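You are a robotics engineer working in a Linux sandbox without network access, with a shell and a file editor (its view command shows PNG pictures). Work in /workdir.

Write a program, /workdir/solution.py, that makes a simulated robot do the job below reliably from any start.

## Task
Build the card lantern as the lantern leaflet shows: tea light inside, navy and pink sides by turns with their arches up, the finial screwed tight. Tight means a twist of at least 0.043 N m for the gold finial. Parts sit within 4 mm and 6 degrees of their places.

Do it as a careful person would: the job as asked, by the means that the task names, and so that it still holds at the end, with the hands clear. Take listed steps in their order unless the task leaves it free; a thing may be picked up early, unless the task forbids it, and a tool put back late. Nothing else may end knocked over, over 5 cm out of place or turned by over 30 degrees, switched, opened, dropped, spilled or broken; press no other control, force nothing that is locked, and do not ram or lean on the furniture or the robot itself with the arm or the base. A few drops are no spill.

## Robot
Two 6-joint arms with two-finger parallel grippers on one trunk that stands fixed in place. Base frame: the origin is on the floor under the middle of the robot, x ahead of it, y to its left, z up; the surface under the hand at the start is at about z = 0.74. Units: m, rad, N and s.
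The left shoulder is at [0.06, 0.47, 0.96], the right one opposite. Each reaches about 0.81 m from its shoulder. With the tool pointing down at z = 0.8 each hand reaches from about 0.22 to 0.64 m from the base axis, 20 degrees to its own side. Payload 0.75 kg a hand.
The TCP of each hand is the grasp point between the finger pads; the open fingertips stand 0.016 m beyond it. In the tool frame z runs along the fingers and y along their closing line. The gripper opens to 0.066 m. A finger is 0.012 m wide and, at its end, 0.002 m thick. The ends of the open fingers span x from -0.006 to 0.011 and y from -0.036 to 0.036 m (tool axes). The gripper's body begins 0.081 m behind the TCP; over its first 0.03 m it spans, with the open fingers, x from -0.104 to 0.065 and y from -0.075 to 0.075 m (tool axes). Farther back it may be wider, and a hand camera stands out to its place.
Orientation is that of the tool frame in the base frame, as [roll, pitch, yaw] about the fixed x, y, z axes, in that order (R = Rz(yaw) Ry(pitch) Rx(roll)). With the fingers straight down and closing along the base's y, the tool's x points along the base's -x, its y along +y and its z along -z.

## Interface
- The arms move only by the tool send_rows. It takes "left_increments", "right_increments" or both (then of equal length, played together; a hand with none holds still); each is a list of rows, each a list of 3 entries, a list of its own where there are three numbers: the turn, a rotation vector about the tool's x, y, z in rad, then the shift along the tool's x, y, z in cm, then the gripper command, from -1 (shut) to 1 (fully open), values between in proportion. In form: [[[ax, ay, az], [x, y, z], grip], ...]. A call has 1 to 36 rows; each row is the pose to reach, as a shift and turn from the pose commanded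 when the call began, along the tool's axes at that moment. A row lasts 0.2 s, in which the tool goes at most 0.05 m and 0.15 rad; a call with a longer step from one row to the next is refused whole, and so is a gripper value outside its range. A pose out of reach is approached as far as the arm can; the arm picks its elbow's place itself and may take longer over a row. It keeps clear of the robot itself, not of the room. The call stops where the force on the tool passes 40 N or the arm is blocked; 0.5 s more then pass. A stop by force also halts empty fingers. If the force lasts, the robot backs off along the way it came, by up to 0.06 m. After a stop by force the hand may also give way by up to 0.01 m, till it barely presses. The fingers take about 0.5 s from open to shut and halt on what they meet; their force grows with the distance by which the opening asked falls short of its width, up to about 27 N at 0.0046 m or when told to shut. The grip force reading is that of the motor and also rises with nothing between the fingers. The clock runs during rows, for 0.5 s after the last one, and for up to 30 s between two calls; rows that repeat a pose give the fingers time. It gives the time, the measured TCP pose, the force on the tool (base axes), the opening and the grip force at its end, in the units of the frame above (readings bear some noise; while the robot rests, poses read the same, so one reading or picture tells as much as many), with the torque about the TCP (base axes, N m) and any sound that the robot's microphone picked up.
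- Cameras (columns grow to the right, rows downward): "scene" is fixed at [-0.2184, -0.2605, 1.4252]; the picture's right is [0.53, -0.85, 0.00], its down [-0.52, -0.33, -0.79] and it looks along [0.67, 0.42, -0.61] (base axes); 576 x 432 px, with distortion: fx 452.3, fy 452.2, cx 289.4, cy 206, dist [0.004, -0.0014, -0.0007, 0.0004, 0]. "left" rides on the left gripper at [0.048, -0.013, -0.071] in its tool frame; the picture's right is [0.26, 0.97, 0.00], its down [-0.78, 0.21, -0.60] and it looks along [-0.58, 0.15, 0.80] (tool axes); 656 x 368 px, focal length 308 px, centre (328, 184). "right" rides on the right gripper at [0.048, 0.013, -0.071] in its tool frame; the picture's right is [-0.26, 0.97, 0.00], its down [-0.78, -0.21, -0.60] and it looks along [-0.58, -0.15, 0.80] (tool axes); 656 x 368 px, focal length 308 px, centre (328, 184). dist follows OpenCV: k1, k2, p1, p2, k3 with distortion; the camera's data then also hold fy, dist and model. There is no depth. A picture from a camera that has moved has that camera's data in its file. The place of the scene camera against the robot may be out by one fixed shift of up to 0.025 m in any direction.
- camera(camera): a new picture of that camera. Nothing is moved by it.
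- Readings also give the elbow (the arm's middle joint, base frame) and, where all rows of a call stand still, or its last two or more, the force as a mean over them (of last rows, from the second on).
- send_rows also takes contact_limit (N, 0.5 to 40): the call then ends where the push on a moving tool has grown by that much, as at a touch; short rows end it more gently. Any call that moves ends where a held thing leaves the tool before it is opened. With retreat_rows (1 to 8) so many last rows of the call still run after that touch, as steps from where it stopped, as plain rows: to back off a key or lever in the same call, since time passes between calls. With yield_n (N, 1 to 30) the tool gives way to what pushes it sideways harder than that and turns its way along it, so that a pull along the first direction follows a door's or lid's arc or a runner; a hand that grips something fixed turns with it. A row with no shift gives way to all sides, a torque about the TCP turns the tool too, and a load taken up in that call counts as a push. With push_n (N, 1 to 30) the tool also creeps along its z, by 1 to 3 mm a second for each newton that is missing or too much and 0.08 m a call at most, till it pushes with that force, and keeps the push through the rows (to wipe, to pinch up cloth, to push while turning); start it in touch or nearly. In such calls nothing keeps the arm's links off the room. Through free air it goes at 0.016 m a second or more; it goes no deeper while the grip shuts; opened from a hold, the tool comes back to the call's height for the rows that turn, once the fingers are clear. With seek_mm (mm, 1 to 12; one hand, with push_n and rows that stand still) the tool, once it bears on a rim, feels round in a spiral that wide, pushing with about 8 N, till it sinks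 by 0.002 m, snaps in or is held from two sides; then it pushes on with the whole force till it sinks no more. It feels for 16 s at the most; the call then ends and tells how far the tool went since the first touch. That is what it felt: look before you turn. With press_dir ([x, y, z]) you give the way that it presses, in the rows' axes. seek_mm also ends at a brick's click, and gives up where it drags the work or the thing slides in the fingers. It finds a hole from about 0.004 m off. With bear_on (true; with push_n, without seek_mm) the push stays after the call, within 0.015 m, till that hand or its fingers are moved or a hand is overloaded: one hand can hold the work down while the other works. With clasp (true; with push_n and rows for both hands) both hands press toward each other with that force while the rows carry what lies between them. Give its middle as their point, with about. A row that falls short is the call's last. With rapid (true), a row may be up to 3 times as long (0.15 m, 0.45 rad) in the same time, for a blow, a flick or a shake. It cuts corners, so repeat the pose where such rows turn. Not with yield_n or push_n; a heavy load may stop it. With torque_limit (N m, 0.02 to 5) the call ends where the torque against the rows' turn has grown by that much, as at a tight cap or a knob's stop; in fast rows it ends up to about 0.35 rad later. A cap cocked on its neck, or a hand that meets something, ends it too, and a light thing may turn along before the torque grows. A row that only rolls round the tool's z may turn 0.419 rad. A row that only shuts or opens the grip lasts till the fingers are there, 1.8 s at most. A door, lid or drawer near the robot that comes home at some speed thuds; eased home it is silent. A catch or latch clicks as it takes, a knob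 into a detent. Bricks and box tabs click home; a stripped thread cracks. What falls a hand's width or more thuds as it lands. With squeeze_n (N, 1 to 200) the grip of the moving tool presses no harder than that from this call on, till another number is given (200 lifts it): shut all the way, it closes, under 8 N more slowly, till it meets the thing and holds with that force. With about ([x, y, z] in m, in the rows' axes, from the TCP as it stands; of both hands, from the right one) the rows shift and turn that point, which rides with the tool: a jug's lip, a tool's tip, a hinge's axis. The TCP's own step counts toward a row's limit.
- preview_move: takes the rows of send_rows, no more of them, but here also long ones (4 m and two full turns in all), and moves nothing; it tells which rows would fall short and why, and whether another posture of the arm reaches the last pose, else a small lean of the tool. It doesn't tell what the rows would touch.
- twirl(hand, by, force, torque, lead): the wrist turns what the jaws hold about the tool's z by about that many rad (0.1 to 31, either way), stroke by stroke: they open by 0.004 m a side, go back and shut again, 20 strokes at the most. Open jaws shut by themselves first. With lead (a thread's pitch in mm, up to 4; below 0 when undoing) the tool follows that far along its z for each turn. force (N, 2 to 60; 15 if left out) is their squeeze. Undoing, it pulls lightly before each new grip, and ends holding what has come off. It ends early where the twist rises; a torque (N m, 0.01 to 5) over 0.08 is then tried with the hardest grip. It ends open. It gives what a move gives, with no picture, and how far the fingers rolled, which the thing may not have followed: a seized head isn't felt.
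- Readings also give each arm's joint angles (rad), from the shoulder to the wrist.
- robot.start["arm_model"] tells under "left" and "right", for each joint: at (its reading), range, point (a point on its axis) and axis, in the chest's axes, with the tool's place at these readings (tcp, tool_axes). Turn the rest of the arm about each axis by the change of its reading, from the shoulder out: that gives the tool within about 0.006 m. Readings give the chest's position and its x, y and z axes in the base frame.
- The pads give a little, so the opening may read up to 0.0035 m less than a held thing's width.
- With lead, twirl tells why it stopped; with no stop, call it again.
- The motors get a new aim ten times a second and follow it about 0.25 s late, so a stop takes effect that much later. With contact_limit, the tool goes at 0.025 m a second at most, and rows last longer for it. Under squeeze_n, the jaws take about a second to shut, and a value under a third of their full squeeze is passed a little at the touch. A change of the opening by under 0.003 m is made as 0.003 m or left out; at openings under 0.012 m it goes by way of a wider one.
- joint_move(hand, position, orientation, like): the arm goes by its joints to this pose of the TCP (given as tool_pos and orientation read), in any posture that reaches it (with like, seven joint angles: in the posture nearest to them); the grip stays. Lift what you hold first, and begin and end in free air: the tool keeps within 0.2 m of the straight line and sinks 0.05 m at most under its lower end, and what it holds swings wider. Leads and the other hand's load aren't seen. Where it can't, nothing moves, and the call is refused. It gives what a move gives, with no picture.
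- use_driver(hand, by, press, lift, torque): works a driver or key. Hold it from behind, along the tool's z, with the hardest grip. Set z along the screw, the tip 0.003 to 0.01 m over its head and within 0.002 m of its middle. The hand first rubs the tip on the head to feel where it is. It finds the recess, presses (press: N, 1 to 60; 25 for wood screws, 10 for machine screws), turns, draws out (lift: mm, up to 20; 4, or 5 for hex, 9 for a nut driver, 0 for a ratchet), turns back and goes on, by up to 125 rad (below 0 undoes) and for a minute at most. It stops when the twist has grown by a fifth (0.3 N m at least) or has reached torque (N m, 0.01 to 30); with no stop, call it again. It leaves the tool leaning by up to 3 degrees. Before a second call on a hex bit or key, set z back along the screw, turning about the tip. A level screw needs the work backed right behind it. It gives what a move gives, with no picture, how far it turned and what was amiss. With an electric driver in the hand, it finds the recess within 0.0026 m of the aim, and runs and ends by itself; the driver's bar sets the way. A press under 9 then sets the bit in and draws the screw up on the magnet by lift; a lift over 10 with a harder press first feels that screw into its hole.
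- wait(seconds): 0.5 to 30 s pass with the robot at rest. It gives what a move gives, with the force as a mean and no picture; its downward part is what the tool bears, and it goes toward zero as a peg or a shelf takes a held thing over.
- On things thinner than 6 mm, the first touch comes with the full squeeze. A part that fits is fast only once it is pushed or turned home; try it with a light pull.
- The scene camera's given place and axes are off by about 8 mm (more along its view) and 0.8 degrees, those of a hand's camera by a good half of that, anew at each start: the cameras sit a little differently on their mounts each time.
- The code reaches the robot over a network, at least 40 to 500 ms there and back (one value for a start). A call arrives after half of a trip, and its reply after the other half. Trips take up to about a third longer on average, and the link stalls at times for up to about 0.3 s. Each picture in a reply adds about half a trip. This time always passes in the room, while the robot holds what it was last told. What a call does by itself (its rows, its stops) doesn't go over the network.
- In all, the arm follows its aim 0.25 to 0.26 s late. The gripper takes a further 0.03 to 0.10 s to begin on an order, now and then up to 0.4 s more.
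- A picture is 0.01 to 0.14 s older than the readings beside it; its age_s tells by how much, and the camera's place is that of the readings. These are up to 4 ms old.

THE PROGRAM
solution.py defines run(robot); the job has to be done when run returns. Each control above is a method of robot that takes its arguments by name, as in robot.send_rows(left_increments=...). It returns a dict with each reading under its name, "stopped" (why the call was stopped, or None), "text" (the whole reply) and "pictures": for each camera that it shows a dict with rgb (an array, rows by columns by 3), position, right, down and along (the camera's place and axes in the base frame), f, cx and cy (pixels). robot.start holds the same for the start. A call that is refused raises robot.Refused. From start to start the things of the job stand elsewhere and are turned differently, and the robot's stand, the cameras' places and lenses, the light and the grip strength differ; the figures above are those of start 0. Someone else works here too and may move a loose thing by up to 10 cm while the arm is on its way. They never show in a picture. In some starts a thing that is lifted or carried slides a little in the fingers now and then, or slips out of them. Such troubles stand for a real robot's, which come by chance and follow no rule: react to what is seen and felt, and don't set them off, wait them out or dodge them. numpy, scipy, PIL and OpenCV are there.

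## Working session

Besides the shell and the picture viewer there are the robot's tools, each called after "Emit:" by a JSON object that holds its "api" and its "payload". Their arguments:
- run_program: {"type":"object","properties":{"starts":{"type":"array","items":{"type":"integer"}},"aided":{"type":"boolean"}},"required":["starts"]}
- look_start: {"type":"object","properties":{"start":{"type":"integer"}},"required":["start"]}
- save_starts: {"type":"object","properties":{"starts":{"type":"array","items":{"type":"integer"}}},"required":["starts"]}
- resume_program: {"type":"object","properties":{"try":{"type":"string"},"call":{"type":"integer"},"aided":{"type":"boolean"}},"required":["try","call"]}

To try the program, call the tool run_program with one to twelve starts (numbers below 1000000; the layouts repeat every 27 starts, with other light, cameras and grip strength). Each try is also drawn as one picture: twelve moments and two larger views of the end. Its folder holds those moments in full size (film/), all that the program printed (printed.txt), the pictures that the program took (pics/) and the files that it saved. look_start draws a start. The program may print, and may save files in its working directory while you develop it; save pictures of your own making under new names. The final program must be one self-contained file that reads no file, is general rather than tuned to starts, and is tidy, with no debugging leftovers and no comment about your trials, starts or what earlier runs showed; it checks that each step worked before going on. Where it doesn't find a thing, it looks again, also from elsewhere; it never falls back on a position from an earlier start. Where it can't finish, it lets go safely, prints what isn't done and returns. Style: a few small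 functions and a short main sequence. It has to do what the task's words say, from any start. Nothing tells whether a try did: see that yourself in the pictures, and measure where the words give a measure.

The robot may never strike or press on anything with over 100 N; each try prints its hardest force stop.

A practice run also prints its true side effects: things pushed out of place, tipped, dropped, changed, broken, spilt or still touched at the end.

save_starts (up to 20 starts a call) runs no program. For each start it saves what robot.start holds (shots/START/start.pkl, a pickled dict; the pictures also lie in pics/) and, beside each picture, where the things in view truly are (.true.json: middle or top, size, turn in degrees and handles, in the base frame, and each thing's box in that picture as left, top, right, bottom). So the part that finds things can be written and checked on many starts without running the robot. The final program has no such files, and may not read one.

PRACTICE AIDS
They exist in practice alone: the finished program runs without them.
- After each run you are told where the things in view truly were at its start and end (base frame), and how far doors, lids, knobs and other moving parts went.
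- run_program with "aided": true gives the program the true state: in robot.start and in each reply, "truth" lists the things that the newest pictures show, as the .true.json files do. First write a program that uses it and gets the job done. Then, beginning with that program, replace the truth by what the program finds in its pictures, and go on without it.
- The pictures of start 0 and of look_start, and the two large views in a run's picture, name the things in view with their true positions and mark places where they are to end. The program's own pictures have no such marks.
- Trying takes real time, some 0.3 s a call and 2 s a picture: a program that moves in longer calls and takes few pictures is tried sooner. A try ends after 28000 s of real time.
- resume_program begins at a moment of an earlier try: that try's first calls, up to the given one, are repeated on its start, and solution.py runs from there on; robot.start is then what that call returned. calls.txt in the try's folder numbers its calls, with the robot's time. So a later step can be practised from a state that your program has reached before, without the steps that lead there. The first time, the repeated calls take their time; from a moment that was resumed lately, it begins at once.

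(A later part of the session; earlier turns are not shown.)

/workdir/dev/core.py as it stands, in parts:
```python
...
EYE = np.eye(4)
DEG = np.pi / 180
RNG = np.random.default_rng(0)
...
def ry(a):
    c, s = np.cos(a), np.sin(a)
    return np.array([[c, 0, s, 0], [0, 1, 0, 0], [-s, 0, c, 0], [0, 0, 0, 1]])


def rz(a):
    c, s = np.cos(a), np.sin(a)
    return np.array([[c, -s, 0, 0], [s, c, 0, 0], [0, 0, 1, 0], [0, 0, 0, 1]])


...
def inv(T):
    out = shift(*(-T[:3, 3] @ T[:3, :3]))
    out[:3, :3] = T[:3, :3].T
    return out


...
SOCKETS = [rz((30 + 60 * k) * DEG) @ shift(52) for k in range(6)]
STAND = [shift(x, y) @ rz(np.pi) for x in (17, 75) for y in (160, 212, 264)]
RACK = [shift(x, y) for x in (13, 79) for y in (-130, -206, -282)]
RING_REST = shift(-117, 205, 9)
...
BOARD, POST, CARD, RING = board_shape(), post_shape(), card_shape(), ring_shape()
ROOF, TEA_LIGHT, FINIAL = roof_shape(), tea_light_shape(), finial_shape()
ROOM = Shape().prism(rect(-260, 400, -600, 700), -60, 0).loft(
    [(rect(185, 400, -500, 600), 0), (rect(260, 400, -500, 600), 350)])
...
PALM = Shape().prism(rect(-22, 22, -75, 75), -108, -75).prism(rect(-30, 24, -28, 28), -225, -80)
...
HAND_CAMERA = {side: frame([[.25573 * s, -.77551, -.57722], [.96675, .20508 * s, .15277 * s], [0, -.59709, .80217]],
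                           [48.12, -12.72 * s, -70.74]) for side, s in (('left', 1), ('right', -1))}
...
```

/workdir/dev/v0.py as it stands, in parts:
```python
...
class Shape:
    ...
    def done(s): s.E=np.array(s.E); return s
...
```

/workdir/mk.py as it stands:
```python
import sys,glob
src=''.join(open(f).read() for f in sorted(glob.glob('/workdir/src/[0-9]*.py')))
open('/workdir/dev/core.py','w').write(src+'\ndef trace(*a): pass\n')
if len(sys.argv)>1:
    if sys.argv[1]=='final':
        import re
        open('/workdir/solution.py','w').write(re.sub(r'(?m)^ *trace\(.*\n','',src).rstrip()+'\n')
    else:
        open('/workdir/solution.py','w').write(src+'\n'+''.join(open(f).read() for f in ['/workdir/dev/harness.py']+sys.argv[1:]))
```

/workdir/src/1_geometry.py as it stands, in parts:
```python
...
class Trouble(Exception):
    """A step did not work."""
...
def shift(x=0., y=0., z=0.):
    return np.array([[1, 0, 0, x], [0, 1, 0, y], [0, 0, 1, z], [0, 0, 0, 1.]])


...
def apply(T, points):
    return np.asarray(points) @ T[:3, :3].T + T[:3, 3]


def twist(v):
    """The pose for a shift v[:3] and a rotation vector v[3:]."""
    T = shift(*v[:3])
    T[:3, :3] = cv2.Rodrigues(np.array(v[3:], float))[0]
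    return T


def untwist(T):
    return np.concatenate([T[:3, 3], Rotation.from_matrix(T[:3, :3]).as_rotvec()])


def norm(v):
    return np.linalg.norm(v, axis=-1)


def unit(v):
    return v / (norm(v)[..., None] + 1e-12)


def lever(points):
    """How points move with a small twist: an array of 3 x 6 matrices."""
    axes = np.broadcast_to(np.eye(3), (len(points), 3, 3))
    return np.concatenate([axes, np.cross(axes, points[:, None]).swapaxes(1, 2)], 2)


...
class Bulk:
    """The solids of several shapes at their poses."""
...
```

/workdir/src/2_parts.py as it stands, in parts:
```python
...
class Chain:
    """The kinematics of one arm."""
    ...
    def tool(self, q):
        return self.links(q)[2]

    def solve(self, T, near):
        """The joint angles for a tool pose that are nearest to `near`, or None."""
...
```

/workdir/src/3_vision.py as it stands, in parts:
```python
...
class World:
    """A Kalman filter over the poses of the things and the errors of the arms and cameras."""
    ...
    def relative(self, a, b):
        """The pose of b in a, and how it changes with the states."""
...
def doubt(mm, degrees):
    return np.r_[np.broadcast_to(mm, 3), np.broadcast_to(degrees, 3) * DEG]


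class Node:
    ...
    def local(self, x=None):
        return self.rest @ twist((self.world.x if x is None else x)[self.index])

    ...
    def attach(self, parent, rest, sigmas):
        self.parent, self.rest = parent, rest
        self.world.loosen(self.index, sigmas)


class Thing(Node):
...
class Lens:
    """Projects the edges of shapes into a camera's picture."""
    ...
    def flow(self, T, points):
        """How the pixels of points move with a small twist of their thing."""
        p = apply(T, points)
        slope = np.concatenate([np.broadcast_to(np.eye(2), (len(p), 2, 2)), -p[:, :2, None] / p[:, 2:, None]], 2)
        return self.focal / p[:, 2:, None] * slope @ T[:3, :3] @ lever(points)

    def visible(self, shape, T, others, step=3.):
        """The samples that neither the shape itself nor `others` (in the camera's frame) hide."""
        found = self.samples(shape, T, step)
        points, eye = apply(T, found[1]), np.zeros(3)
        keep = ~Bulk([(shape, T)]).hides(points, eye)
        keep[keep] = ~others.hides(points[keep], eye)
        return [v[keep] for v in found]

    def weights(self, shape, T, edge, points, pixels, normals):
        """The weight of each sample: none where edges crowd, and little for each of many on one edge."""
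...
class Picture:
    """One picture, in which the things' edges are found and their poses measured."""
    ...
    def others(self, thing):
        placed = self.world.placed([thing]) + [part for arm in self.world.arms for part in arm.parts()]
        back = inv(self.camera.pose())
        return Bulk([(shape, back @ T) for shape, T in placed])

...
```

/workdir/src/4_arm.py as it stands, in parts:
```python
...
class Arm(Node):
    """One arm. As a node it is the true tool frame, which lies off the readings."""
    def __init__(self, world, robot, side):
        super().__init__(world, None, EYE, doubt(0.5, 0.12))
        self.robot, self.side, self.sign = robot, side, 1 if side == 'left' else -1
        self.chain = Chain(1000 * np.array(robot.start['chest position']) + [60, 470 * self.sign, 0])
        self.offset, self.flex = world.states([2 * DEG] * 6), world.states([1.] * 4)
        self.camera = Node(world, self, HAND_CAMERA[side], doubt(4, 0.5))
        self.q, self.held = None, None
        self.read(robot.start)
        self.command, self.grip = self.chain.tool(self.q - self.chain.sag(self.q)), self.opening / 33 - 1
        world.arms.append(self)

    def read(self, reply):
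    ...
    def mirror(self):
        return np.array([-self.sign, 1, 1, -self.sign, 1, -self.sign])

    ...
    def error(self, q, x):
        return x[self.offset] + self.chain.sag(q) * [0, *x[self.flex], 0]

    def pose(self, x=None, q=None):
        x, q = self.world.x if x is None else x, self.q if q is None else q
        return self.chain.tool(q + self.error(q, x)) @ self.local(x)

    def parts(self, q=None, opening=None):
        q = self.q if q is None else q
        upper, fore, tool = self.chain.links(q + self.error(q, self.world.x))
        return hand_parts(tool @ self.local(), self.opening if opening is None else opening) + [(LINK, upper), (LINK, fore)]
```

```bash
cd /workdir; cat >> src/4_arm.py <<'E'
    def reach(self, T, near=None):
        """The readings at which the tool truly is at T, or None."""
        q = self.chain.solve(T @ inv(self.local()), np.array([0, 0, 0, 0, 1, 0]) if near is None else near)
        if q is None:
            return None
        q = q - self.error(q, self.world.x)
        return q if (q > Chain.LOW + [0, 0, 0.22, 0.1, 0.1, 0.1]).all() and (q < Chain.HIGH - 0.1).all() else None

    def line(self, start, end, near, step=8.):
        """Joint angles along the straight way between two tool poses, or None."""
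        move, path = untwist(inv(start) @ end), [near]
        count = int(max(norm(move[:3]) / step, norm(move[3:]) / 0.06)) + 1
        for k in range(1, count + 1):
            q = self.reach(start @ twist(move * k / count), path[-1])
            if q is None or np.abs(q - path[-1]).max() > 0.45:
                return None
            path.append(q)
        return path[1:]

    def take(self, reply):
        for arm in self.world.arms:
            if arm is self or np.abs(np.array(reply[arm.side + '_joint angles'])[[0, 1, 3, 4, 5, 6]]
                                     * arm.mirror() - arm.q).max() > 0.004:
                arm.read(reply)
        trace('reply', self, reply)
        return reply

    def send(self, commands, **options):
        """Plays commanded tool poses as rows."""
        poses = [self.command]
        for T in commands:
            start, move = poses[-1], untwist(inv(poses[-1]) @ T)
            count = int(max(norm(move[:3]) / 48, norm(move[3:]) / 0.14)) + 1
            poses += [start @ twist(move * (k + 1) / count) for k in range(count)]
        for k in range(1, len(poses), 36):
            moves = [untwist(inv(self.command) @ T).round(7) for T in poses[k:k + 36]]
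            rows = [[m[3:].tolist(), (m[:3] / 10).tolist(), float(self.grip)] for m in moves]
            reply = self.take(self.robot.send_rows(**{self.side + '_increments': rows}, **options))
            self.command = poses[k:k + 36][-1]
            if reply['stopped'] or 'push_n' in options or any('out of reach' in key for key in reply):
                self.command, self.exact = self.chain.tool(self.q - self.chain.sag(self.q)), False
                break
        return reply

    def aim(self, q, way=0.):
        """The command that holds the arm at q against gravity, and against friction if it moves that way."""
        sag = self.chain.sag(q)
        friction = np.array([1.6, 650 * abs(sag[1]) + 1, 6, 3.6, 3.6, 2.7]) / 1000
        return self.chain.tool(q - sag + self.trim + friction * way)

    def drive(self, path, free=True, **options):
        """Follows joint angles, a row each."""
        ways = np.clip(np.diff([self.q, *path], axis=0) * len(path) / 0.001, -1, 1)
        rows = [self.aim(q, way) for q, way in zip([*path, path[-1], path[-1]], [*ways, ways[-1], ways[-1]])]
        reply = self.send(rows + [self.aim(path[-1])], **options)
        if free and not reply['stopped']:
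            self.trim = np.clip(self.trim + 0.3 * np.clip(path[-1] - self.q, -0.02, 0.02), -0.03, 0.03)
        return reply

    def go(self, T, step=8., **options):
        """Moves the tool straight to T."""
        path = self.line(self.pose(), T, self.q, step)
        if path is None:
            raise Trouble(f'the {self.side} arm cannot reach its aim')
        return self.drive(path, **options)

    def miss(self, T, points):
        return norm(apply(self.pose(), points) - apply(T, points)).max()

    def settle(self, T, within=1.2, points=((0, 0, 0),), tries=4):
        """Moves to T and corrects until the points (tool frame) are that near their places."""
        for _ in range(tries):
            if self.miss(T, points) < within:
                break
            self.go(T)

    def jump(self, q):
        """Goes by the joints, which also makes the commanded pose known again."""
        self.command, self.exact, self.trim = self.chain.tool(q - self.chain.sag(q)), True, np.zeros(6)
        self.take(self.robot.joint_move(
            hand=self.side, position=(self.command[:3, 3] / 1000).tolist(),
            orientation=Rotation.from_matrix(self.command[:3, :3]).as_euler('xyz').tolist(),
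            like=np.insert(q * self.mirror(), 2, 0).tolist()))

    def fingers(self, opening, **options):
        self.grip = float(np.clip(opening / 33 - 1, -1, 1))
        return self.send([self.command] * 2, **options)

    def picture(self):
        name = self.side
        return Picture(self.camera, self.robot.camera(camera=name)['pictures'][name])

E
python - <<'E'
import re
s=open('/workdir/src/4_arm.py').read()
s=s.replace("        self.q, self.held = None, None\n","        self.q, self.held, self.trim, self.exact = None, None, np.zeros(6), False\n")
open('/workdir/src/4_arm.py','w').write(s)
E
cat > src/5_plan.py <<'E'

# -------------------------------------------------------------------- planning

def pointing(azimuth, tilt):
    """A tool with a level closing line, leaning from straight down toward an azimuth (degrees)."""
    return rz(azimuth * DEG) @ ry((180 - tilt) * DEG)


def partner(arm):
    return next(a for a in arm.world.arms if a is not arm)


def load(arm, tool):
    return [(arm.held.shape, tool @ arm.held.local())] if arm.held else []


def body(arm, q, opening=None):
    return Bulk(arm.parts(q, opening) + load(arm, arm.pose(q=q)))


def surroundings(arm, without=(), other=True):
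    """All that the arm must keep clear of."""
    world, mate = arm.world, partner(arm)
    placed = world.placed([arm.held, *without] + ([] if other else [mate.held]))
    return Bulk(placed + [(ROOM, world.things[0].pose())] + (mate.parts() if other else []))


def strain(q):
    """How awkward a posture is: a stretched elbow, a straight wrist, joints near their ends."""
    return (max(0.9 - q[2], 0) ** 2 * 8 + max(0.5 - abs(q[4]), 0) ** 2 * 16
            + np.square(np.maximum(np.abs(q[[3, 5]]) - 2, 0)).sum())


def between(arm, a, b, step):
    count = int(np.abs(b - a) @ [550, 550, 450, 200, 250, 100] / step / 1.5) + 1
    return [a + (b - a) * k / count for k in range(1, count + 1)]


def route(arm, goal, margin=25.):
    """Joint angles to pass on a free way to the goal, or None."""
    room = surroundings(arm)
    ends = [(arm.pose(q=q)[:3, 3], room.gap(body(arm, q))) for q in (arm.q, goal)]

    def free(a, b):
        for q in sorted(between(arm, a, b, 14), key=lambda _: RNG.random()):
            at = arm.pose(q=q)[:3, 3]
            if room.gap(body(arm, q)) < min(margin, *(0.7 * gap - 1 + 0.1 * norm(at - p) for p, gap in ends)):
                return False
        return True

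    def exits(q):
        T, found = arm.pose(q=q), [q]
        back = unit((arm.chain.shoulder - T[:3, 3]) * [1, 1, 0])
        for up, far in ((60, 0), (50, 50), (130, 0), (130, 60), (20, 120), (130, 130), (220, 130)):
            via = arm.reach(shift(*(far * back + [0, 0, up])) @ T, q)
            if via is not None and np.abs(via - q).max() < 1.5 and free(q, via):
                found.append(via)
        return found

    def length(way):
        return np.abs(np.diff(way, axis=0) * [3, 3, 2, 1, 1, 0.5]).max(1).sum()

    if free(arm.q, goal):
        return [goal]
    pairs = sorted(product(exits(arm.q), exits(goal)), key=lambda p: length([arm.q, *p, goal]))
    for middle in ([], [home(arm)]):
        for a, b in pairs:
            way = [a, *middle, b]
            if all(free(p, q) for p, q in zip(way, way[1:])):
                return [q for p, q in zip([arm.q, *way], [*way, goal]) if q is not p]
    return None


def home(arm):
    return arm.reach(shift(330, 330 * arm.sign, 1050) @ pointing(-25 * arm.sign, 15))


def travel(arm, goal, make_room=True):
    """Takes the arm through free air to these joint angles; the other one gives way if it has to."""
    if not arm.exact:
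        arm.jump(arm.q)
    crowded = Bulk(partner(arm).parts()).gap(body(arm, goal)) < 30
    way = None if crowded and make_room else route(arm, goal)
    if way is None and make_room:
        travel(partner(arm), home(partner(arm)), False)
        way = route(arm, goal)
    if way is None:
        raise Trouble(f'no free way for the {arm.side} arm')
    trace('route', arm, way)
    arm.trim = np.zeros(6)
    path = [q for a, b in zip([arm.q, *way], way) for q in [*between(arm, a, b, 36), b]]
    if arm.drive(path[:-1])['stopped']:
        raise Trouble(f'the {arm.side} arm was stopped on its way')
    if np.abs(arm.q - goal).max() > 0.3:
        arm.jump(goal)


def information(lens, T, thing, others, origin):
    """What a picture would tell about a thing at T, for twists of the frame `origin` of the camera."""
    found = lens.visible(thing.shape, T, others, 6.)
    if len(found[0]) < 10:
        return np.zeros((6, 6))
    J = (found[3][:, None] @ lens.flow(origin, apply(inv(origin) @ T, found[1])))[:, 0]
    return J.T * lens.weights(thing.shape, T, *found) @ J


def views(arm, focus, distances=(160, 210), clear=None):
    """Free postures from which the arm's camera looks at a point."""
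    room, camera = surroundings(arm), HAND_CAMERA[arm.side]
    for azimuth, tilt, distance in product(range(-120, 121, 20), (-15, 5, 25, 40), distances):
        T = shift(*focus) @ pointing(azimuth - 30 * arm.sign, tilt) @ shift(*-apply(camera, [0, 0, distance]))
        q = arm.reach(T)
        if q is not None and strain(q) < 1.5:
            hand = body(arm, q, 66)
            if room.gap(hand) > 25 and (clear is None or clear.gap(hand) > 25):
                yield q


def observe(arm, thing, reference, points, wanted, clear=None, most=3):
    """Looks from the most telling places until these points of a thing are known against the reference."""
    world, arms, lens = arm.world, lever(np.array(points, float)), Lens(308, (328, 184), (656, 368))

    def spread(S):
        return np.sqrt(np.einsum('nij,jk,nik->', arms, S, arms) / len(arms))

    def outlook(q):
        back = inv(arm.pose(q=q) @ arm.camera.local())
        H = [information(lens, back @ t.pose(), t, Bulk([(s, back @ T) for s, T in rest[t] + arm.parts(q, 66)]),
                         back @ thing.pose()) for t in (thing, reference)]
        joint = H[0] - H[0] @ np.linalg.solve(H[0] + H[1] + np.diag(doubt(1, 0.2) ** -2), H[0])
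        return spread(np.linalg.solve(np.eye(6) + S @ joint, S)) * (1 + 0.1 * norm(q - arm.q) + 0.1 * strain(q))

    used, seen = [], False
    for _ in range(most):
        J = world.relative(reference, thing)[1]
        S = J @ world.P @ J.T
        trace('spread', thing, spread(S))
        if seen and spread(S) < wanted:
            break
        rest = {t: world.placed([t]) + partner(arm).parts() for t in (thing, reference)}
        focus = apply(thing.pose(), np.mean(points, 0))
        for q in sorted((q for q in views(arm, focus, clear=clear) if all(norm(q - u) > 0.3 for u in used)), key=outlook):
            if route(arm, q):
                travel(arm, q, False)
                used.append(q)
                picture = arm.picture()
                if reference is not world.things[0]:
                    picture.measure(world.things[0])
                picture.measure(reference)
                seen |= picture.measure(thing)
                break
    return seen

E
cat > dev/harness.py <<'E'
# ---- development harness
import pickle, time, os, glob, sys
np.set_printoptions(precision=2, suppress=True, linewidth=170)
DEV = type('D', (), dict(n=0, t=0., pics=[], world=None, verbose=True, calls=0, last=None))
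def P(*a): print('[%d %.0fs]' % (DEV.calls, DEV.t), *a, flush=True)
def fmt(T):
    v = untwist(T); return '%s%s' % (v[:3].round(2), (v[3:] / DEG).round(2))
class Spy:
    def __init__(s, robot): s._r = robot; s.start = robot.start; s.Refused = robot.Refused
    def __getattr__(s, name):
        f = getattr(s._r, name)
        def g(**kw):
            DEV.calls += 1
            r = f(**kw); DEV.t = r.get('time', DEV.t); DEV.last = r
            return r
        return g
    def __reduce__(s): return (dict, ())
def overlay(pic):
    im = cv2.resize(pic.rgb.astype('uint8')[:, :, ::-1], None, fx=2, fy=2, interpolation=cv2.INTER_CUBIC)
    back = inv(pic.camera.pose())
    for t in getattr(pic, 'done', []):
        for p in pic.lens.visible(t.shape, back @ t.pose(), pic.others(t), 5.)[2]:
            cv2.circle(im, (int(round(2 * p[0] + 0.5)), int(round(2 * p[1] + 0.5))), 1, (0, 0, 255), -1)
    return im
def flush_pic():
    if DEV.pics:
        pic, name = DEV.pics.pop()
        im = pic.drawn
        cv2.imwrite(name, im[::-1, ::-1] if im.shape[1] == 1312 else im, [cv2.IMWRITE_JPEG_QUALITY, 88])
_measure = Picture.measure
def measure(pic, thing, *a, **k):
    if not hasattr(pic, 'done'):
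        flush_pic(); pic.done = []; DEV.n += 1; pic.tag = 'v%04d' % DEV.calls; DEV.pics.append((pic, pic.tag + '.jpg'))
        pickle.dump((pic.world, pic.camera, pic.rgb.astype('uint8'), pic.lens), open(pic.tag + '.pkl', 'wb'))
    ok = _measure(pic, thing, *a, **k)
    pic.done.append(thing); pic.drawn = overlay(pic)
    return ok
Picture.measure = measure
def trace(kind, *a):
    if kind == 'fit':
        pic, thing, share, T, S, fit = a
        if fit and share > 0:
            d = untwist(inv(T) @ fit[0])
            P('  fit', getattr(pic.camera.parent, 'side', 'scene'), thing.name, 'share %.2f m%.0f' % (share, d @ np.linalg.solve(S + 1e-12 * np.eye(6), d)), fmt(inv(T) @ fit[0]))
        else: P('  fit', thing.name, 'unseen')
    elif kind == 'reply':
        arm, r = a
        odd = [k for k in r if not k.startswith(('left_', 'right_', 'chest')) and k not in ('stopped', 'text', 'time', 'pictures', 'truth') and 'joints allow' not in k]
        if r['stopped'] or odd: P('  reply', arm.side, r['stopped'], {k: r[k] for k in odd})
    elif kind == 'route': P('  route', a[0].side, len(a[1]), a[1][-1])
    elif kind == 'spread': P('  spread', a[0].name, '%.2f' % a[1])
    else: P(kind, *a)
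def checkpoint(obj, name):
    pickle.dump((obj, DEV.calls), open('cp_%s_%.2f.pkl' % (name, DEV.t), 'wb')); P('CHECKPOINT', name)
def restore(robot):
    t = robot.start['time']
    if t == 0: return None
    fs = sorted(glob.glob('/workdir/runs/*/cp_*_%.2f.pkl' % t))
    obj, DEV.calls = pickle.load(open(fs[-1], 'rb')); DEV.t = t; P('restored', fs[-1])
    return obj
_me = type(sys)('lantern'); _me.__dict__.update(globals()); sys.modules['lantern'] = _me
for _k, _v in list(globals().items()):
    if isinstance(_v, type) and _v.__module__ == __name__: _v.__module__ = 'lantern'
E
cat > dev/e1.py <<'E'
def setup(robot):
    w=World(); arms={s:Arm(w,robot,s) for s in('left','right')}
    tr={t['name']:t for t in robot.start['truth']}
    y0=1000*tr['crown ring']['centre'][1]-205
    board=Thing(w,'board',BOARD,None,shift(502,y0,750),doubt([3,3,3],[.1,.1,.5]))
    for k,T in enumerate(STAND): Thing(w,f'post{k}',POST,board,T,doubt([.3,.3,.1],[1,1,2]))
    for k,T in enumerate(RACK): Thing(w,f'card{k}',CARD,board,T@ry(-1.3*DEG),doubt([.5,1,.1],[.2,1.5,1]))
    Thing(w,'ring',RING,board,RING_REST,doubt([1,1,.2],[.2,.2,1]))
    for n,s,k in(('roof',ROOF,'lantern roof'),('tea',TEA_LIGHT,'battery tea light'),('finial',FINIAL,'gold finial')):
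        c=tr[k]['centre']; Thing(w,n,s,board,shift(1000*c[0]-502,1000*c[1]-y0)@rz((tr[k]['yaw']-30)*DEG*(n=='roof')),doubt([2,2,.2],[.2,.2,3]))
    for a in arms.values():
        if not a.exact: a.jump(a.q)
    for a in arms.values(): travel(a,home(a),False)
    for a in arms.values():
        for az,tilt,d in((30,0,300),(80,10,230),(-10,5,250),(50,35,230)):
            for far in (0,40,80):
                T=board.pose()@shift(0,40*a.sign)@pointing(-az*a.sign,tilt)@shift(*-apply(HAND_CAMERA[a.side],[0,0,d+far]))
                q=a.reach(T)
                if q is not None and surroundings(a).gap(body(a,q))>30:
                    travel(a,q); p=a.picture(); p.measure(board); break
        travel(a,home(a)); sd=np.sqrt(np.diag(w.P))
        P('off',w.x[a.offset]/DEG,sd[a.offset]/DEG,'mount',w.x[a.camera.index]/doubt(1,1),sd[a.camera.index]/doubt(1,1))
    return w
def grasps_post():
    for k,h,tilt in product(range(6),(60,75,90,105),(20,35,50,65,78)):
        yield rz(120*DEG*(k//2))@shift(-1.5,0,h)@pointing(90+180*(k%2),tilt),0.02*h
def options(arm,thing,goals,grasps,opening):
    room=surroundings(arm,[thing],False); out=[]; T0=thing.pose()
    def check(T,up):
        q=arm.reach(T)
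        if q is None: return None
        a,b=arm.line(T,T@shift(z=-40),q,20),arm.line(T,shift(z=up)@T,q,20)
        if not(a and b): return None
        gap=min(room.gap(Bulk(arm.parts(x,opening))) for x in (q,a[0],a[-1],b[-1]))
        return (max(strain(x) for x in(q,a[-1],b[-1]))+max(12-gap,0)**2/20,q,gap) if gap>3 else None
    for G,cost in grasps:
        if Bulk([(PALM,G)]).gap(Bulk([(thing.shape,EYE)]))<5: continue
        a=check(T0@G,35)
        if a:
            for goal in goals:
                b=check(goal@G,25)
                if b: out.append((cost+a[0]+b[0],G,goal,a[1:],b[1:]))
    return sorted(out,key=lambda o:o[0])
def run(robot):
    robot=Spy(robot); w=restore(robot)
    if w is None: w=setup(robot); checkpoint(w,'setup')
    L,R=w.arms; L.robot=R.robot=robot; board=w.things[0]; th={t.name:t for t in w.things}
    try:
      for pn,sk in((0,5),):
        post=th[f'post{pn}']; S=SOCKETS[sk]@shift(z=4)
        o=options(L,post,[board.pose()@S@rz(120*DEG*k) for k in range(3)],grasps_post(),34)
        _,G,goal,a,b=o[0]; P(len(o),fmt(G),a,b); goal=inv(board.pose())@goal
        L.fingers(50)
        travel(L,L.reach(post.pose()@G@shift(z=-40),a[0])); p=L.picture(); p.measure(board); p.measure(post)
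        L.fingers(34); T=post.pose()@G; L.go(T); P('miss',fmt(inv(T)@L.pose())); L.settle(T); P('miss',fmt(inv(T)@L.pose()))
        L.fingers(0); P('closed',L.opening,fmt(inv(T)@L.pose()))
        rel=inv(L.pose())@post.pose(); post.attach(L,rel,doubt(1,2)); L.held=post
        L.go(shift(z=35)@L.pose(),4); P('lifted',L.opening,fmt(inv(T)@L.pose()))
        hover=lambda h: board.pose()@shift(z=h)@goal@inv(post.local())
        travel(L,L.reach(hover(40),b[0])); L.go(hover(22)); P('miss',fmt(inv(hover(22))@L.pose()))
        p=L.picture(); p.measure(board); p.measure(post)
        observe(R,post,board,[[0,0,0],[0,0,30],[20,0,0]],0.2); P('in hand',fmt(inv(rel)@post.local()))
        for k in range(4):
            L.go(hover(19)); P('foot',fmt(inv(board.pose()@goal)@post.pose()))
        p=R.picture(); p.measure(board); p.measure(post); P('foot',fmt(inv(board.pose()@goal)@post.pose()))
        L.fingers(0); checkpoint((w,goal),'hover')
    finally: flush_pic()
E
python mk.py dev/e1.py
```

```text
(no output)
```

Emit:
{"api": "run_program", "payload": {"starts": [0], "aided": true}}

```text
start 0: the program ran to its end; ended at 106 s after 38 calls; force stops 0; side effects: ln post0 is still touched; picture: runs/010_start0/film.png
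truly, at the start (base frame, m): grooved post middle [0.518, 0.171, 0.81], turned -60.0 degrees; grooved post middle [0.518, 0.223, 0.81], turned -60.0 degrees; grooved post middle [0.518, 0.275, 0.81], turned -60.0 degrees; grooved post middle [0.576, 0.171, 0.81], turned -60.0 degrees; grooved post middle [0.576, 0.223, 0.81], turned -60.0 degrees; grooved post middle [0.576, 0.275, 0.81], turned -60.0 degrees; navy star side middle [0.514, -0.12, 0.8], turned -90.0 degrees; pink flower side middle [0.514, -0.196, 0.8], turned -90.0 degrees; navy star side middle [0.514, -0.272, 0.8], turned -90.0 degrees; pink flower side middle [0.58, -0.12, 0.8], turned -90.0 degrees; navy star side middle [0.58, -0.196, 0.8], turned -90.0 degrees; pink flower side middle [0.58, -0.272, 0.8], turned -90.0 degrees; battery tea light middle [0.365, 0.052, 0.768], turned -90.0 degrees; crown ring middle [0.385, 0.215, 0.762], turned -90.0 degrees; lantern roof middle [0.347, -0.183, 0.78], turned 177.0 degrees; gold finial middle [0.394, -0.042, 0.761], turned 132.0 degrees
truly, at the end (base frame, m): grooved post middle [0.548, -0.014, 0.833], turned -151.0 degrees; grooved post middle [0.518, 0.223, 0.81], turned -60.0 degrees; grooved post middle [0.518, 0.275, 0.81], turned -60.0 degrees; grooved post middle [0.576, 0.171, 0.81], turned -60.0 degrees; grooved post middle [0.576, 0.223, 0.81], turned -60.0 degrees; grooved post middle [0.576, 0.275, 0.81], turned -60.0 degrees; navy star side middle [0.514, -0.12, 0.8], turned -90.0 degrees; pink flower side middle [0.514, -0.196, 0.8], turned -90.0 degrees; navy star side middle [0.514, -0.272, 0.8], turned -90.0 degrees; pink flower side middle [0.58, -0.12, 0.8], turned -90.0 degrees; navy star side middle [0.58, -0.196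, 0.8], turned -90.0 degrees; pink flower side middle [0.58, -0.272, 0.8], turned -90.0 degrees; battery tea light middle [0.365, 0.052, 0.768], turned -90.0 degrees; crown ring middle [0.385, 0.215, 0.762], turned -90.0 degrees; lantern roof middle [0.347, -0.183, 0.78], turned 177.0 degrees; gold finial middle [0.394, -0.042, 0.761], turned 132.0 degrees
12]
[10 29s]   route left 1 [-0.73  0.22  2.37  0.95 -0.09 -0.9 ]
[12 37s]   fit left board share 0.83 m1 [ 0.23 -1.08  0.92][-0.14 -0.07 -0.07]
[12 37s]   route left 1 [-0.47 -0.36  1.99 -0.03  1.24 -0.06]
[13 44s] off [-0.97  0.24 -0.32  2.61  0.02  0.46] [0.25 0.53 0.43 0.12 0.2  0.55] mount [-5.38  1.88  3.45 -0.68 -0.37 -0.13] [1.11 1.25 1.2  0.13 0.31 0.39]
[13 44s]   route right 1 [0.91 0.61 1.13 0.   1.4  0.39]
[15 50s]   fit right board share 0.95 m1 [-0.94 -6.52 -1.89][ 0.55  1.05 -2.74]
[15 50s]   route right 1 [ 0.59  0.41  1.55  0.16  1.07 -0.82]
[17 54s]   fit right board share 0.91 m0 [1.02 0.94 0.94][ 0.13  0.07 -0.1 ]
[17 54s]   route right 1 [ 0.98  1.01  0.57 -0.06  1.54  1.2 ]
[19 61s]   fit right board share 0.95 m1 [0.76 0.23 0.3 ][ 0.21 -0.03  0.1 ]
[19 61s]   route right 1 [ 0.48 -0.35  1.99  0.01  1.24  0.08]
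[21 70s] off [ 0.5   0.08 -0.27 -1.26  0.05 -1.87] [0.18 0.59 0.66 0.14 0.48 0.59] mount [ 0.59 -0.36  0.48 -0.01  0.04 -0.13] [1.04 1.9  1.73 0.14 0.3  0.39]
[21 70s] CHECKPOINT setup
[21 70s] 16 [ 0.75 -1.3  60.  ][158.07  42.36 -49.84] (array([-0.76,  0.76,  1.37,  0.69,  0.97, -1.72]), np.float32(13.46759)) (array([-0.71,  1.04,  0.8 , -0.32,  0.73,  0.46]), np.float32(24.826874))
[22 72s]   route left 2 [-0.81  0.69  1.39  0.66  1.04 -1.72]
[24 80s]   fit left board share 0.91 m0 [ 0.16 -0.1  -0.18][ 0.04  0.02 -0.06]
[24 80s]   fit left post0 share 0.74 m0 [-0.1   0.04  0.04][-0.14  0.15 -0.11]
[26 84s] miss [1.09 1.01 0.94][-0.1   0.14  0.25]
[27 85s] miss [-0.21  0.2  -0.51][-0.09  0.01  0.1 ]
[28 86s] closed 13.0 [-0.4  -0.48 -0.49][0.02 0.01 0.  ]
[29 89s] lifted 13.0 [-21.49  -1.27 -29.31][ 0.24 -0.09 -0.13]
[29 89s]   route left 2 [-0.71  0.99  0.77 -0.3   0.82  0.43]
[31 98s] miss [ 1.37 -1.22  0.26][ 0.22  0.31 -0.06]
[32 98s]   fit left board share 0.80 m1 [-0.78 -0.12 -0.14][-0.01  0.06 -0.02]
[32 98s]   fit left post0 share 0.71 m1 [-0.81 -0.15 -0.15][ 0.53 -0.06  1.61]
[32 98s]   spread post0 1.67
[32 98s]   spread post0 1.67
[32 98s]   spread post0 1.67
[32 98s] in hand [-0.59 -0.17 -0.  ][ 0.49 -0.1   1.52]
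[33 100s] foot [-0.95 -1.04 18.62][-0.27  0.37  0.04]
[34 102s] foot [ 0.47 -0.23 19.61][ 0.02 -0.13 -0.03]
[35 103s] foot [-0.8  -0.39 19.4 ][-0.1   0.27 -0.01]
[36 104s] foot [ 0.06 -0.32 18.91][-0.02  0.13  0.17]
[37 104s]   fit right board share 0.73 m1 [ 0.28 -0.58 -1.73][-0.11  0.09 -0.03]
[37 104s]   fit post0 unseen
[37 104s] foot [ 0.11 -0.26 18.85][-0.04  0.14  0.17]
[38 106s] CHECKPOINT hover
```

```bash
cd /workdir; cat > dev/ld.py <<'E'
import sys,pickle,glob,time; sys.path.insert(0,'/workdir/dev')
import core; sys.modules['lantern']=core
from core import *
np.set_printoptions(precision=2,suppress=True,linewidth=170)
def fmt(T):
    v = untwist(T); return '%s%s' % (v[:3].round(2), (v[3:] / DEG).round(2))
def cp(pat): return pickle.load(open(sorted(glob.glob('/workdir/runs/'+pat))[-1],'rb'))[0]
def pic(pat):
    w,cam,rgb,lens=pickle.load(open(sorted(glob.glob('/workdir/runs/'+pat))[-1],'rb'))
    return Picture(cam,dict(rgb=rgb,f=lens.focal,cx=lens.centre[0]+.5,cy=lens.centre[1]+.5))
E
cat > dev/t2.py <<'E'
from ld import *
w,goal=cp('010*/cp_hover*'); L,R=w.arms; post=L.held
focus=apply(post.pose(),[0,0,10]); room=surroundings(R); camera=HAND_CAMERA['right']
for azimuth, tilt, distance in product(range(0, 141, 20), (-15, 5, 25, 40), (160,210)):
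        T = shift(*focus) @ pointing(azimuth, tilt) @ shift(*-apply(camera, [0, 0, distance]))
        q = R.reach(T)
        if q is not None:
            b=body(R,q,66); print(azimuth,tilt,distance,'%.1f'%strain(q),'%.0f %.0f'%(room.gap(b),surroundings(R,other=False).gap(b)),end=' | ')
E
python dev/t2.py
```

```text
0 25 160 0.0 -18 26 | 0 25 210 0.0 -6 40 | 0 40 160 0.0 -22 12 | 0 40 210 0.0 13 25 | 20 5 210 0.9 -22 34 | 20 25 160 0.0 -15 16 | 20 25 210 0.0 10 40 | 20 40 160 0.0 -12 12 | 20 40 210 0.0 17 26 | 40 5 210 0.1 -21 17 | 40 25 160 0.0 -18 -3 | 40 25 210 0.0 13 19 | 40 40 160 1.7 -1 -1 | 40 40 210 2.4 26 26 | 60 5 210 0.1 -21 7 | 60 25 160 0.0 -18 1 | 60 25 210 0.0 -4 -4 | 60 40 160 0.5 -9 -9 | 60 40 210 0.7 -1 -1 | 80 5 210 0.4 -21 23 | 80 25 160 0.0 -17 1 | 80 25 210 0.0 5 19 | 80 40 160 0.0 -10 -10 | 80 40 210 0.0 -7 -7 | 100 25 160 0.4 -14 -5 | 100 25 210 0.0 -5 -5 | 100 40 160 0.0 -13 -13 | 100 40 210 0.0 -12 -12 | 
```

View /workdir/runs/010_start0/film.png

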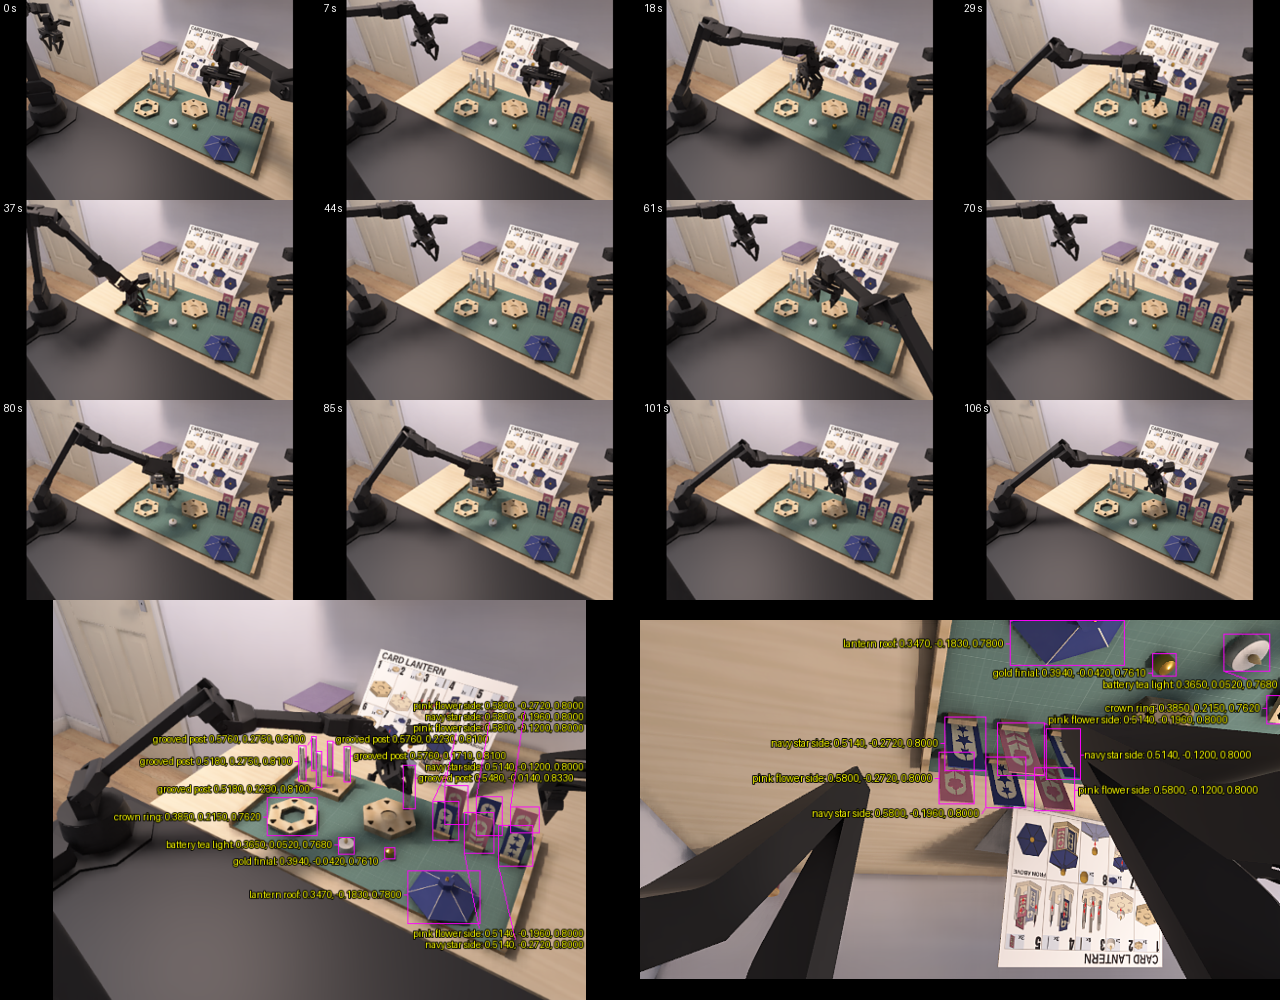

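```bash
cd /workdir; python - <<'E'
s=open('src/5_plan.py').read()
s=s.replace("def views(arm, focus, distances=(160, 210), clear=None):","def views(arm, focus, distances=(170, 220, 280), clear=None):")
s=s.replace("""    for azimuth, tilt, distance in product(range(-120, 121, 20), (-15, 5, 25, 40), distances):
        T = shift(*focus) @ pointing(azimuth - 30 * arm.sign, tilt) @ shift(*-apply(camera, [0, 0, distance]))
""","""    for azimuth, tilt, distance, low in product(range(-100, 101, 20), (0, 20, 35, 50), distances, (0, 0.35)):
        ray = distance * unit(np.array([0, -low, 1]))
        T = shift(*focus) @ pointing(azimuth - 30 * arm.sign, tilt) @ shift(*-apply(camera, ray))
""")
s=s.replace("room.gap(hand) > 25 and (clear is None or clear.gap(hand) > 25)","room.gap(hand) > 20 and (clear is None or clear.gap(hand) > 20)")
open('src/5_plan.py','w').write(s)
E
python - <<'E'
s=open('/workdir/dev/e1.py').read()
open('/workdir/dev/e0.py','w').write(s[:s.index('def run')])
E
cat > dev/e2.py <<'E'
def run(robot):
    robot=Spy(robot); w,goal=restore(robot)
    L,R=w.arms; L.robot=R.robot=robot; board=w.things[0]; post=L.held
    foot=lambda tag='': P(tag,'foot',fmt(inv(board.pose()@goal)@post.pose()),'F',DEV.last['left_contact_force'],L.opening)
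    at=lambda h,dx=0,dy=0: board.pose()@shift(dx,dy,h)@goal@inv(post.local())
    try:
        rel=post.local()
        observe(R,post,board,[[0,0,0],[0,0,30],[20,0,0]],0.2); P('in hand',fmt(inv(rel)@post.local()))
        for k in range(3):
            L.go(at(18)); foot()
        checkpoint((w,goal),'ready')
        L.go(at(10),2,free=False); foot('down')
        p=R.picture(); p.measure(board); p.measure(post); foot()
        d=inv(L.pose())[:3,:3]@[0,0,-1]
        r=L.send([L.command]*2,push_n=8,seek_mm=3,press_dir=d.tolist()); foot('seek'); P(r['text'][:700])
        p=R.picture(); p.measure(board); p.measure(post); foot()
        L.fingers(34); L.go(L.pose()@shift(z=-40),4)
        post.attach(board,goal,doubt([.5,.5,3],2)); L.held=None
        p=R.picture(); p.measure(board); p.measure(post); foot()
        p=L.picture(); p.measure(board); p.measure(post); foot()
    finally: flush_pic()
E
python mk.py dev/e0.py dev/e2.py
```

```text
(no output)
```

Emit:
{"api": "resume_program", "payload": {"try": "010_start0", "call": 38}}

```text
start 0: the program crashed; ended at 138 s after 12 calls; force stops 0; side effects: ln post0 is still touched; picture: runs/011_start0/film.png
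truly, at the start (base frame, m): grooved post middle [0.518, 0.171, 0.81], turned -60.0 degrees; grooved post middle [0.518, 0.223, 0.81], turned -60.0 degrees; grooved post middle [0.518, 0.275, 0.81], turned -60.0 degrees; grooved post middle [0.576, 0.171, 0.81], turned -60.0 degrees; grooved post middle [0.576, 0.223, 0.81], turned -60.0 degrees; grooved post middle [0.576, 0.275, 0.81], turned -60.0 degrees; navy star side middle [0.514, -0.12, 0.8], turned -90.0 degrees; pink flower side middle [0.514, -0.196, 0.8], turned -90.0 degrees; navy star side middle [0.514, -0.272, 0.8], turned -90.0 degrees; pink flower side middle [0.58, -0.12, 0.8], turned -90.0 degrees; navy star side middle [0.58, -0.196, 0.8], turned -90.0 degrees; pink flower side middle [0.58, -0.272, 0.8], turned -90.0 degrees; battery tea light middle [0.365, 0.052, 0.768], turned -90.0 degrees; crown ring middle [0.385, 0.215, 0.762], turned -90.0 degrees; lantern roof middle [0.347, -0.183, 0.78], turned 177.0 degrees; gold finial middle [0.394, -0.042, 0.761], turned 132.0 degrees
truly, at the end (base frame, m): grooved post middle [0.548, -0.015, 0.821], turned -151.0 degrees; grooved post middle [0.518, 0.223, 0.81], turned -60.0 degrees; grooved post middle [0.518, 0.275, 0.81], turned -60.0 degrees; grooved post middle [0.576, 0.171, 0.81], turned -60.0 degrees; grooved post middle [0.576, 0.223, 0.81], turned -60.0 degrees; grooved post middle [0.576, 0.275, 0.81], turned -60.0 degrees; navy star side middle [0.514, -0.12, 0.8], turned -90.0 degrees; pink flower side middle [0.514, -0.196, 0.8], turned -90.0 degrees; navy star side middle [0.514, -0.272, 0.8], turned -90.0 degrees; pink flower side middle [0.58, -0.12, 0.8], turned -90.0 degrees; navy star side middle [0.58, -0.196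, 0.8], turned -90.0 degrees; pink flower side middle [0.58, -0.272, 0.8], turned -90.0 degrees; battery tea light middle [0.365, 0.052, 0.768], turned -90.0 degrees; crown ring middle [0.385, 0.215, 0.762], turned -90.0 degrees; lantern roof middle [0.347, -0.183, 0.78], turned 177.0 degrees; gold finial middle [0.394, -0.042, 0.761], turned 132.0 degrees
[38 106s] restored /workdir/runs/010_start0/cp_hover_105.50.pkl
[38 106s]   spread post0 1.70
[38 106s]   route right 1 [ 0.57  0.6   1.4   0.57  0.72 -0.95]
[40 112s]   fit right board share 0.92 m2 [-0.67  1.31  0.55][0.08 0.14 0.25]
[40 112s]   fit right post0 share 0.75 m5 [ 0.52  1.11 -0.06][-0.08 -0.01 -0.7 ]
[40 112s]   spread post0 0.31
[40 112s]   route right 3 [ 1.15  0.92  1.   -0.92  1.17  1.74]
[43 126s]   fit right board share 0.95 m2 [-1.81  0.15 -1.22][ 0.22  0.18 -0.19]
[43 126s]   fit right post0 share 0.84 m3 [ 0.27 -0.13  0.06][-0.01  0.03 -0.16]
[43 126s]   spread post0 0.20
[43 126s]   route right 1 [ 1.16  0.63  1.51 -0.72  0.79  1.5 ]
[45 131s]   fit right board share 0.90 m0 [ 0.13 -0.23  0.08][ 0.02 -0.04 -0.02]
[45 131s]   fit right post0 share 0.82 m1 [-0.07 -0.04  0.01][-0.01 -0.03  0.03]
[45 131s] in hand [ 0.12  0.57 -0.27][-0.04 -0.07 -0.73]
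[46 133s]  foot [ 1.14  0.09 19.39][-0.09 -0.13 -0.12] F [-10.7, 9.1, -1.0] 13.0
[47 134s]  foot [ 0.16  0.71 17.51][0.1  0.01 0.33] F [3.4, -3.2, -1.4] 13.0
[48 135s]  foot [ 0.32  0.84 18.87][ 0.16 -0.18 -0.07] F [1.5, -0.7, -1.1] 13.0
[48 135s] CHECKPOINT ready
[49 138s] down foot [0.3  1.04 6.72][ 0.39 -0.17 -0.24] F [-8.2, 6.9, -2.4] 13.0
[50 138s]   fit right board share 0.42 m23 [-0.02  0.06 -0.11][-0.    0.02 -0.02]
[50 138s]   fit right post0 share 0.83 m2 [0.01 0.07 0.35][-0.01 -0.02 -0.02]
Traceback (most recent call last):
  File "solution.py", line 950, in run
    p=R.picture(); p.measure(board); p.measure(post); foot()
                                                      ~~~~^^
  File "solution.py", line 941, in <lambda>
    foot=lambda tag='': P(tag,'foot',fmt(inv(board.pose()@goal)@post.pose()),'F',DEV.last['left_contact_force'],L.opening)
                                                                                 ~~~~~~~~^^^^^^^^^^^^^^^^^^^^^^
KeyError: 'left_contact_force'
```

```bash
cd /workdir; ls runs/011_start0; cat > dev/jp.py <<'E'
import sys,cv2,glob,numpy as np
run=glob.glob('/workdir/runs/%s*'%sys.argv[1])[0]; sc=float(sys.argv[2]); cols=int(sys.argv[3]); ims=[]
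for a in sys.argv[4:]:
    v=[int(x) for x in a.split(',')]; im=cv2.imread(run+'/v%04d.jpg'%v[0])
    if len(v)>1: im=im[v[2]:v[2]+v[4],v[1]:v[1]+v[3]]
    im=cv2.resize(im,None,fx=sc,fy=sc,interpolation=cv2.INTER_AREA if sc<1 else cv2.INTER_CUBIC); cv2.putText(im,str(v[0]),(5,20),0,.6,(0,255,255),2); ims.append(im)
h,w=max(i.shape[0] for i in ims),max(i.shape[1] for i in ims)
ims=[np.pad(i,((0,h-i.shape[0]),(0,w-i.shape[1]),(0,0))) for i in ims]
while len(ims)%cols: ims.append(np.zeros_like(ims[0]))
cv2.imwrite('/workdir/dev/a.png',np.vstack([np.hstack(ims[i:i+cols]) for i in range(0,len(ims),cols)]))
E
python dev/jp.py 011 1 2 40,300,100,700,500 43,300,100,700,500 45,300,100,700,500 50,300,100,700,500
```

```text
calls.txt
cp_ready_135.30.pkl
film
film.png
pics
printed.txt
solution.py
v0040.jpg
v0040.pkl
v0043.jpg
v0043.pkl
v0045.jpg
v0045.pkl
v0050.jpg
v0050.pkl
```

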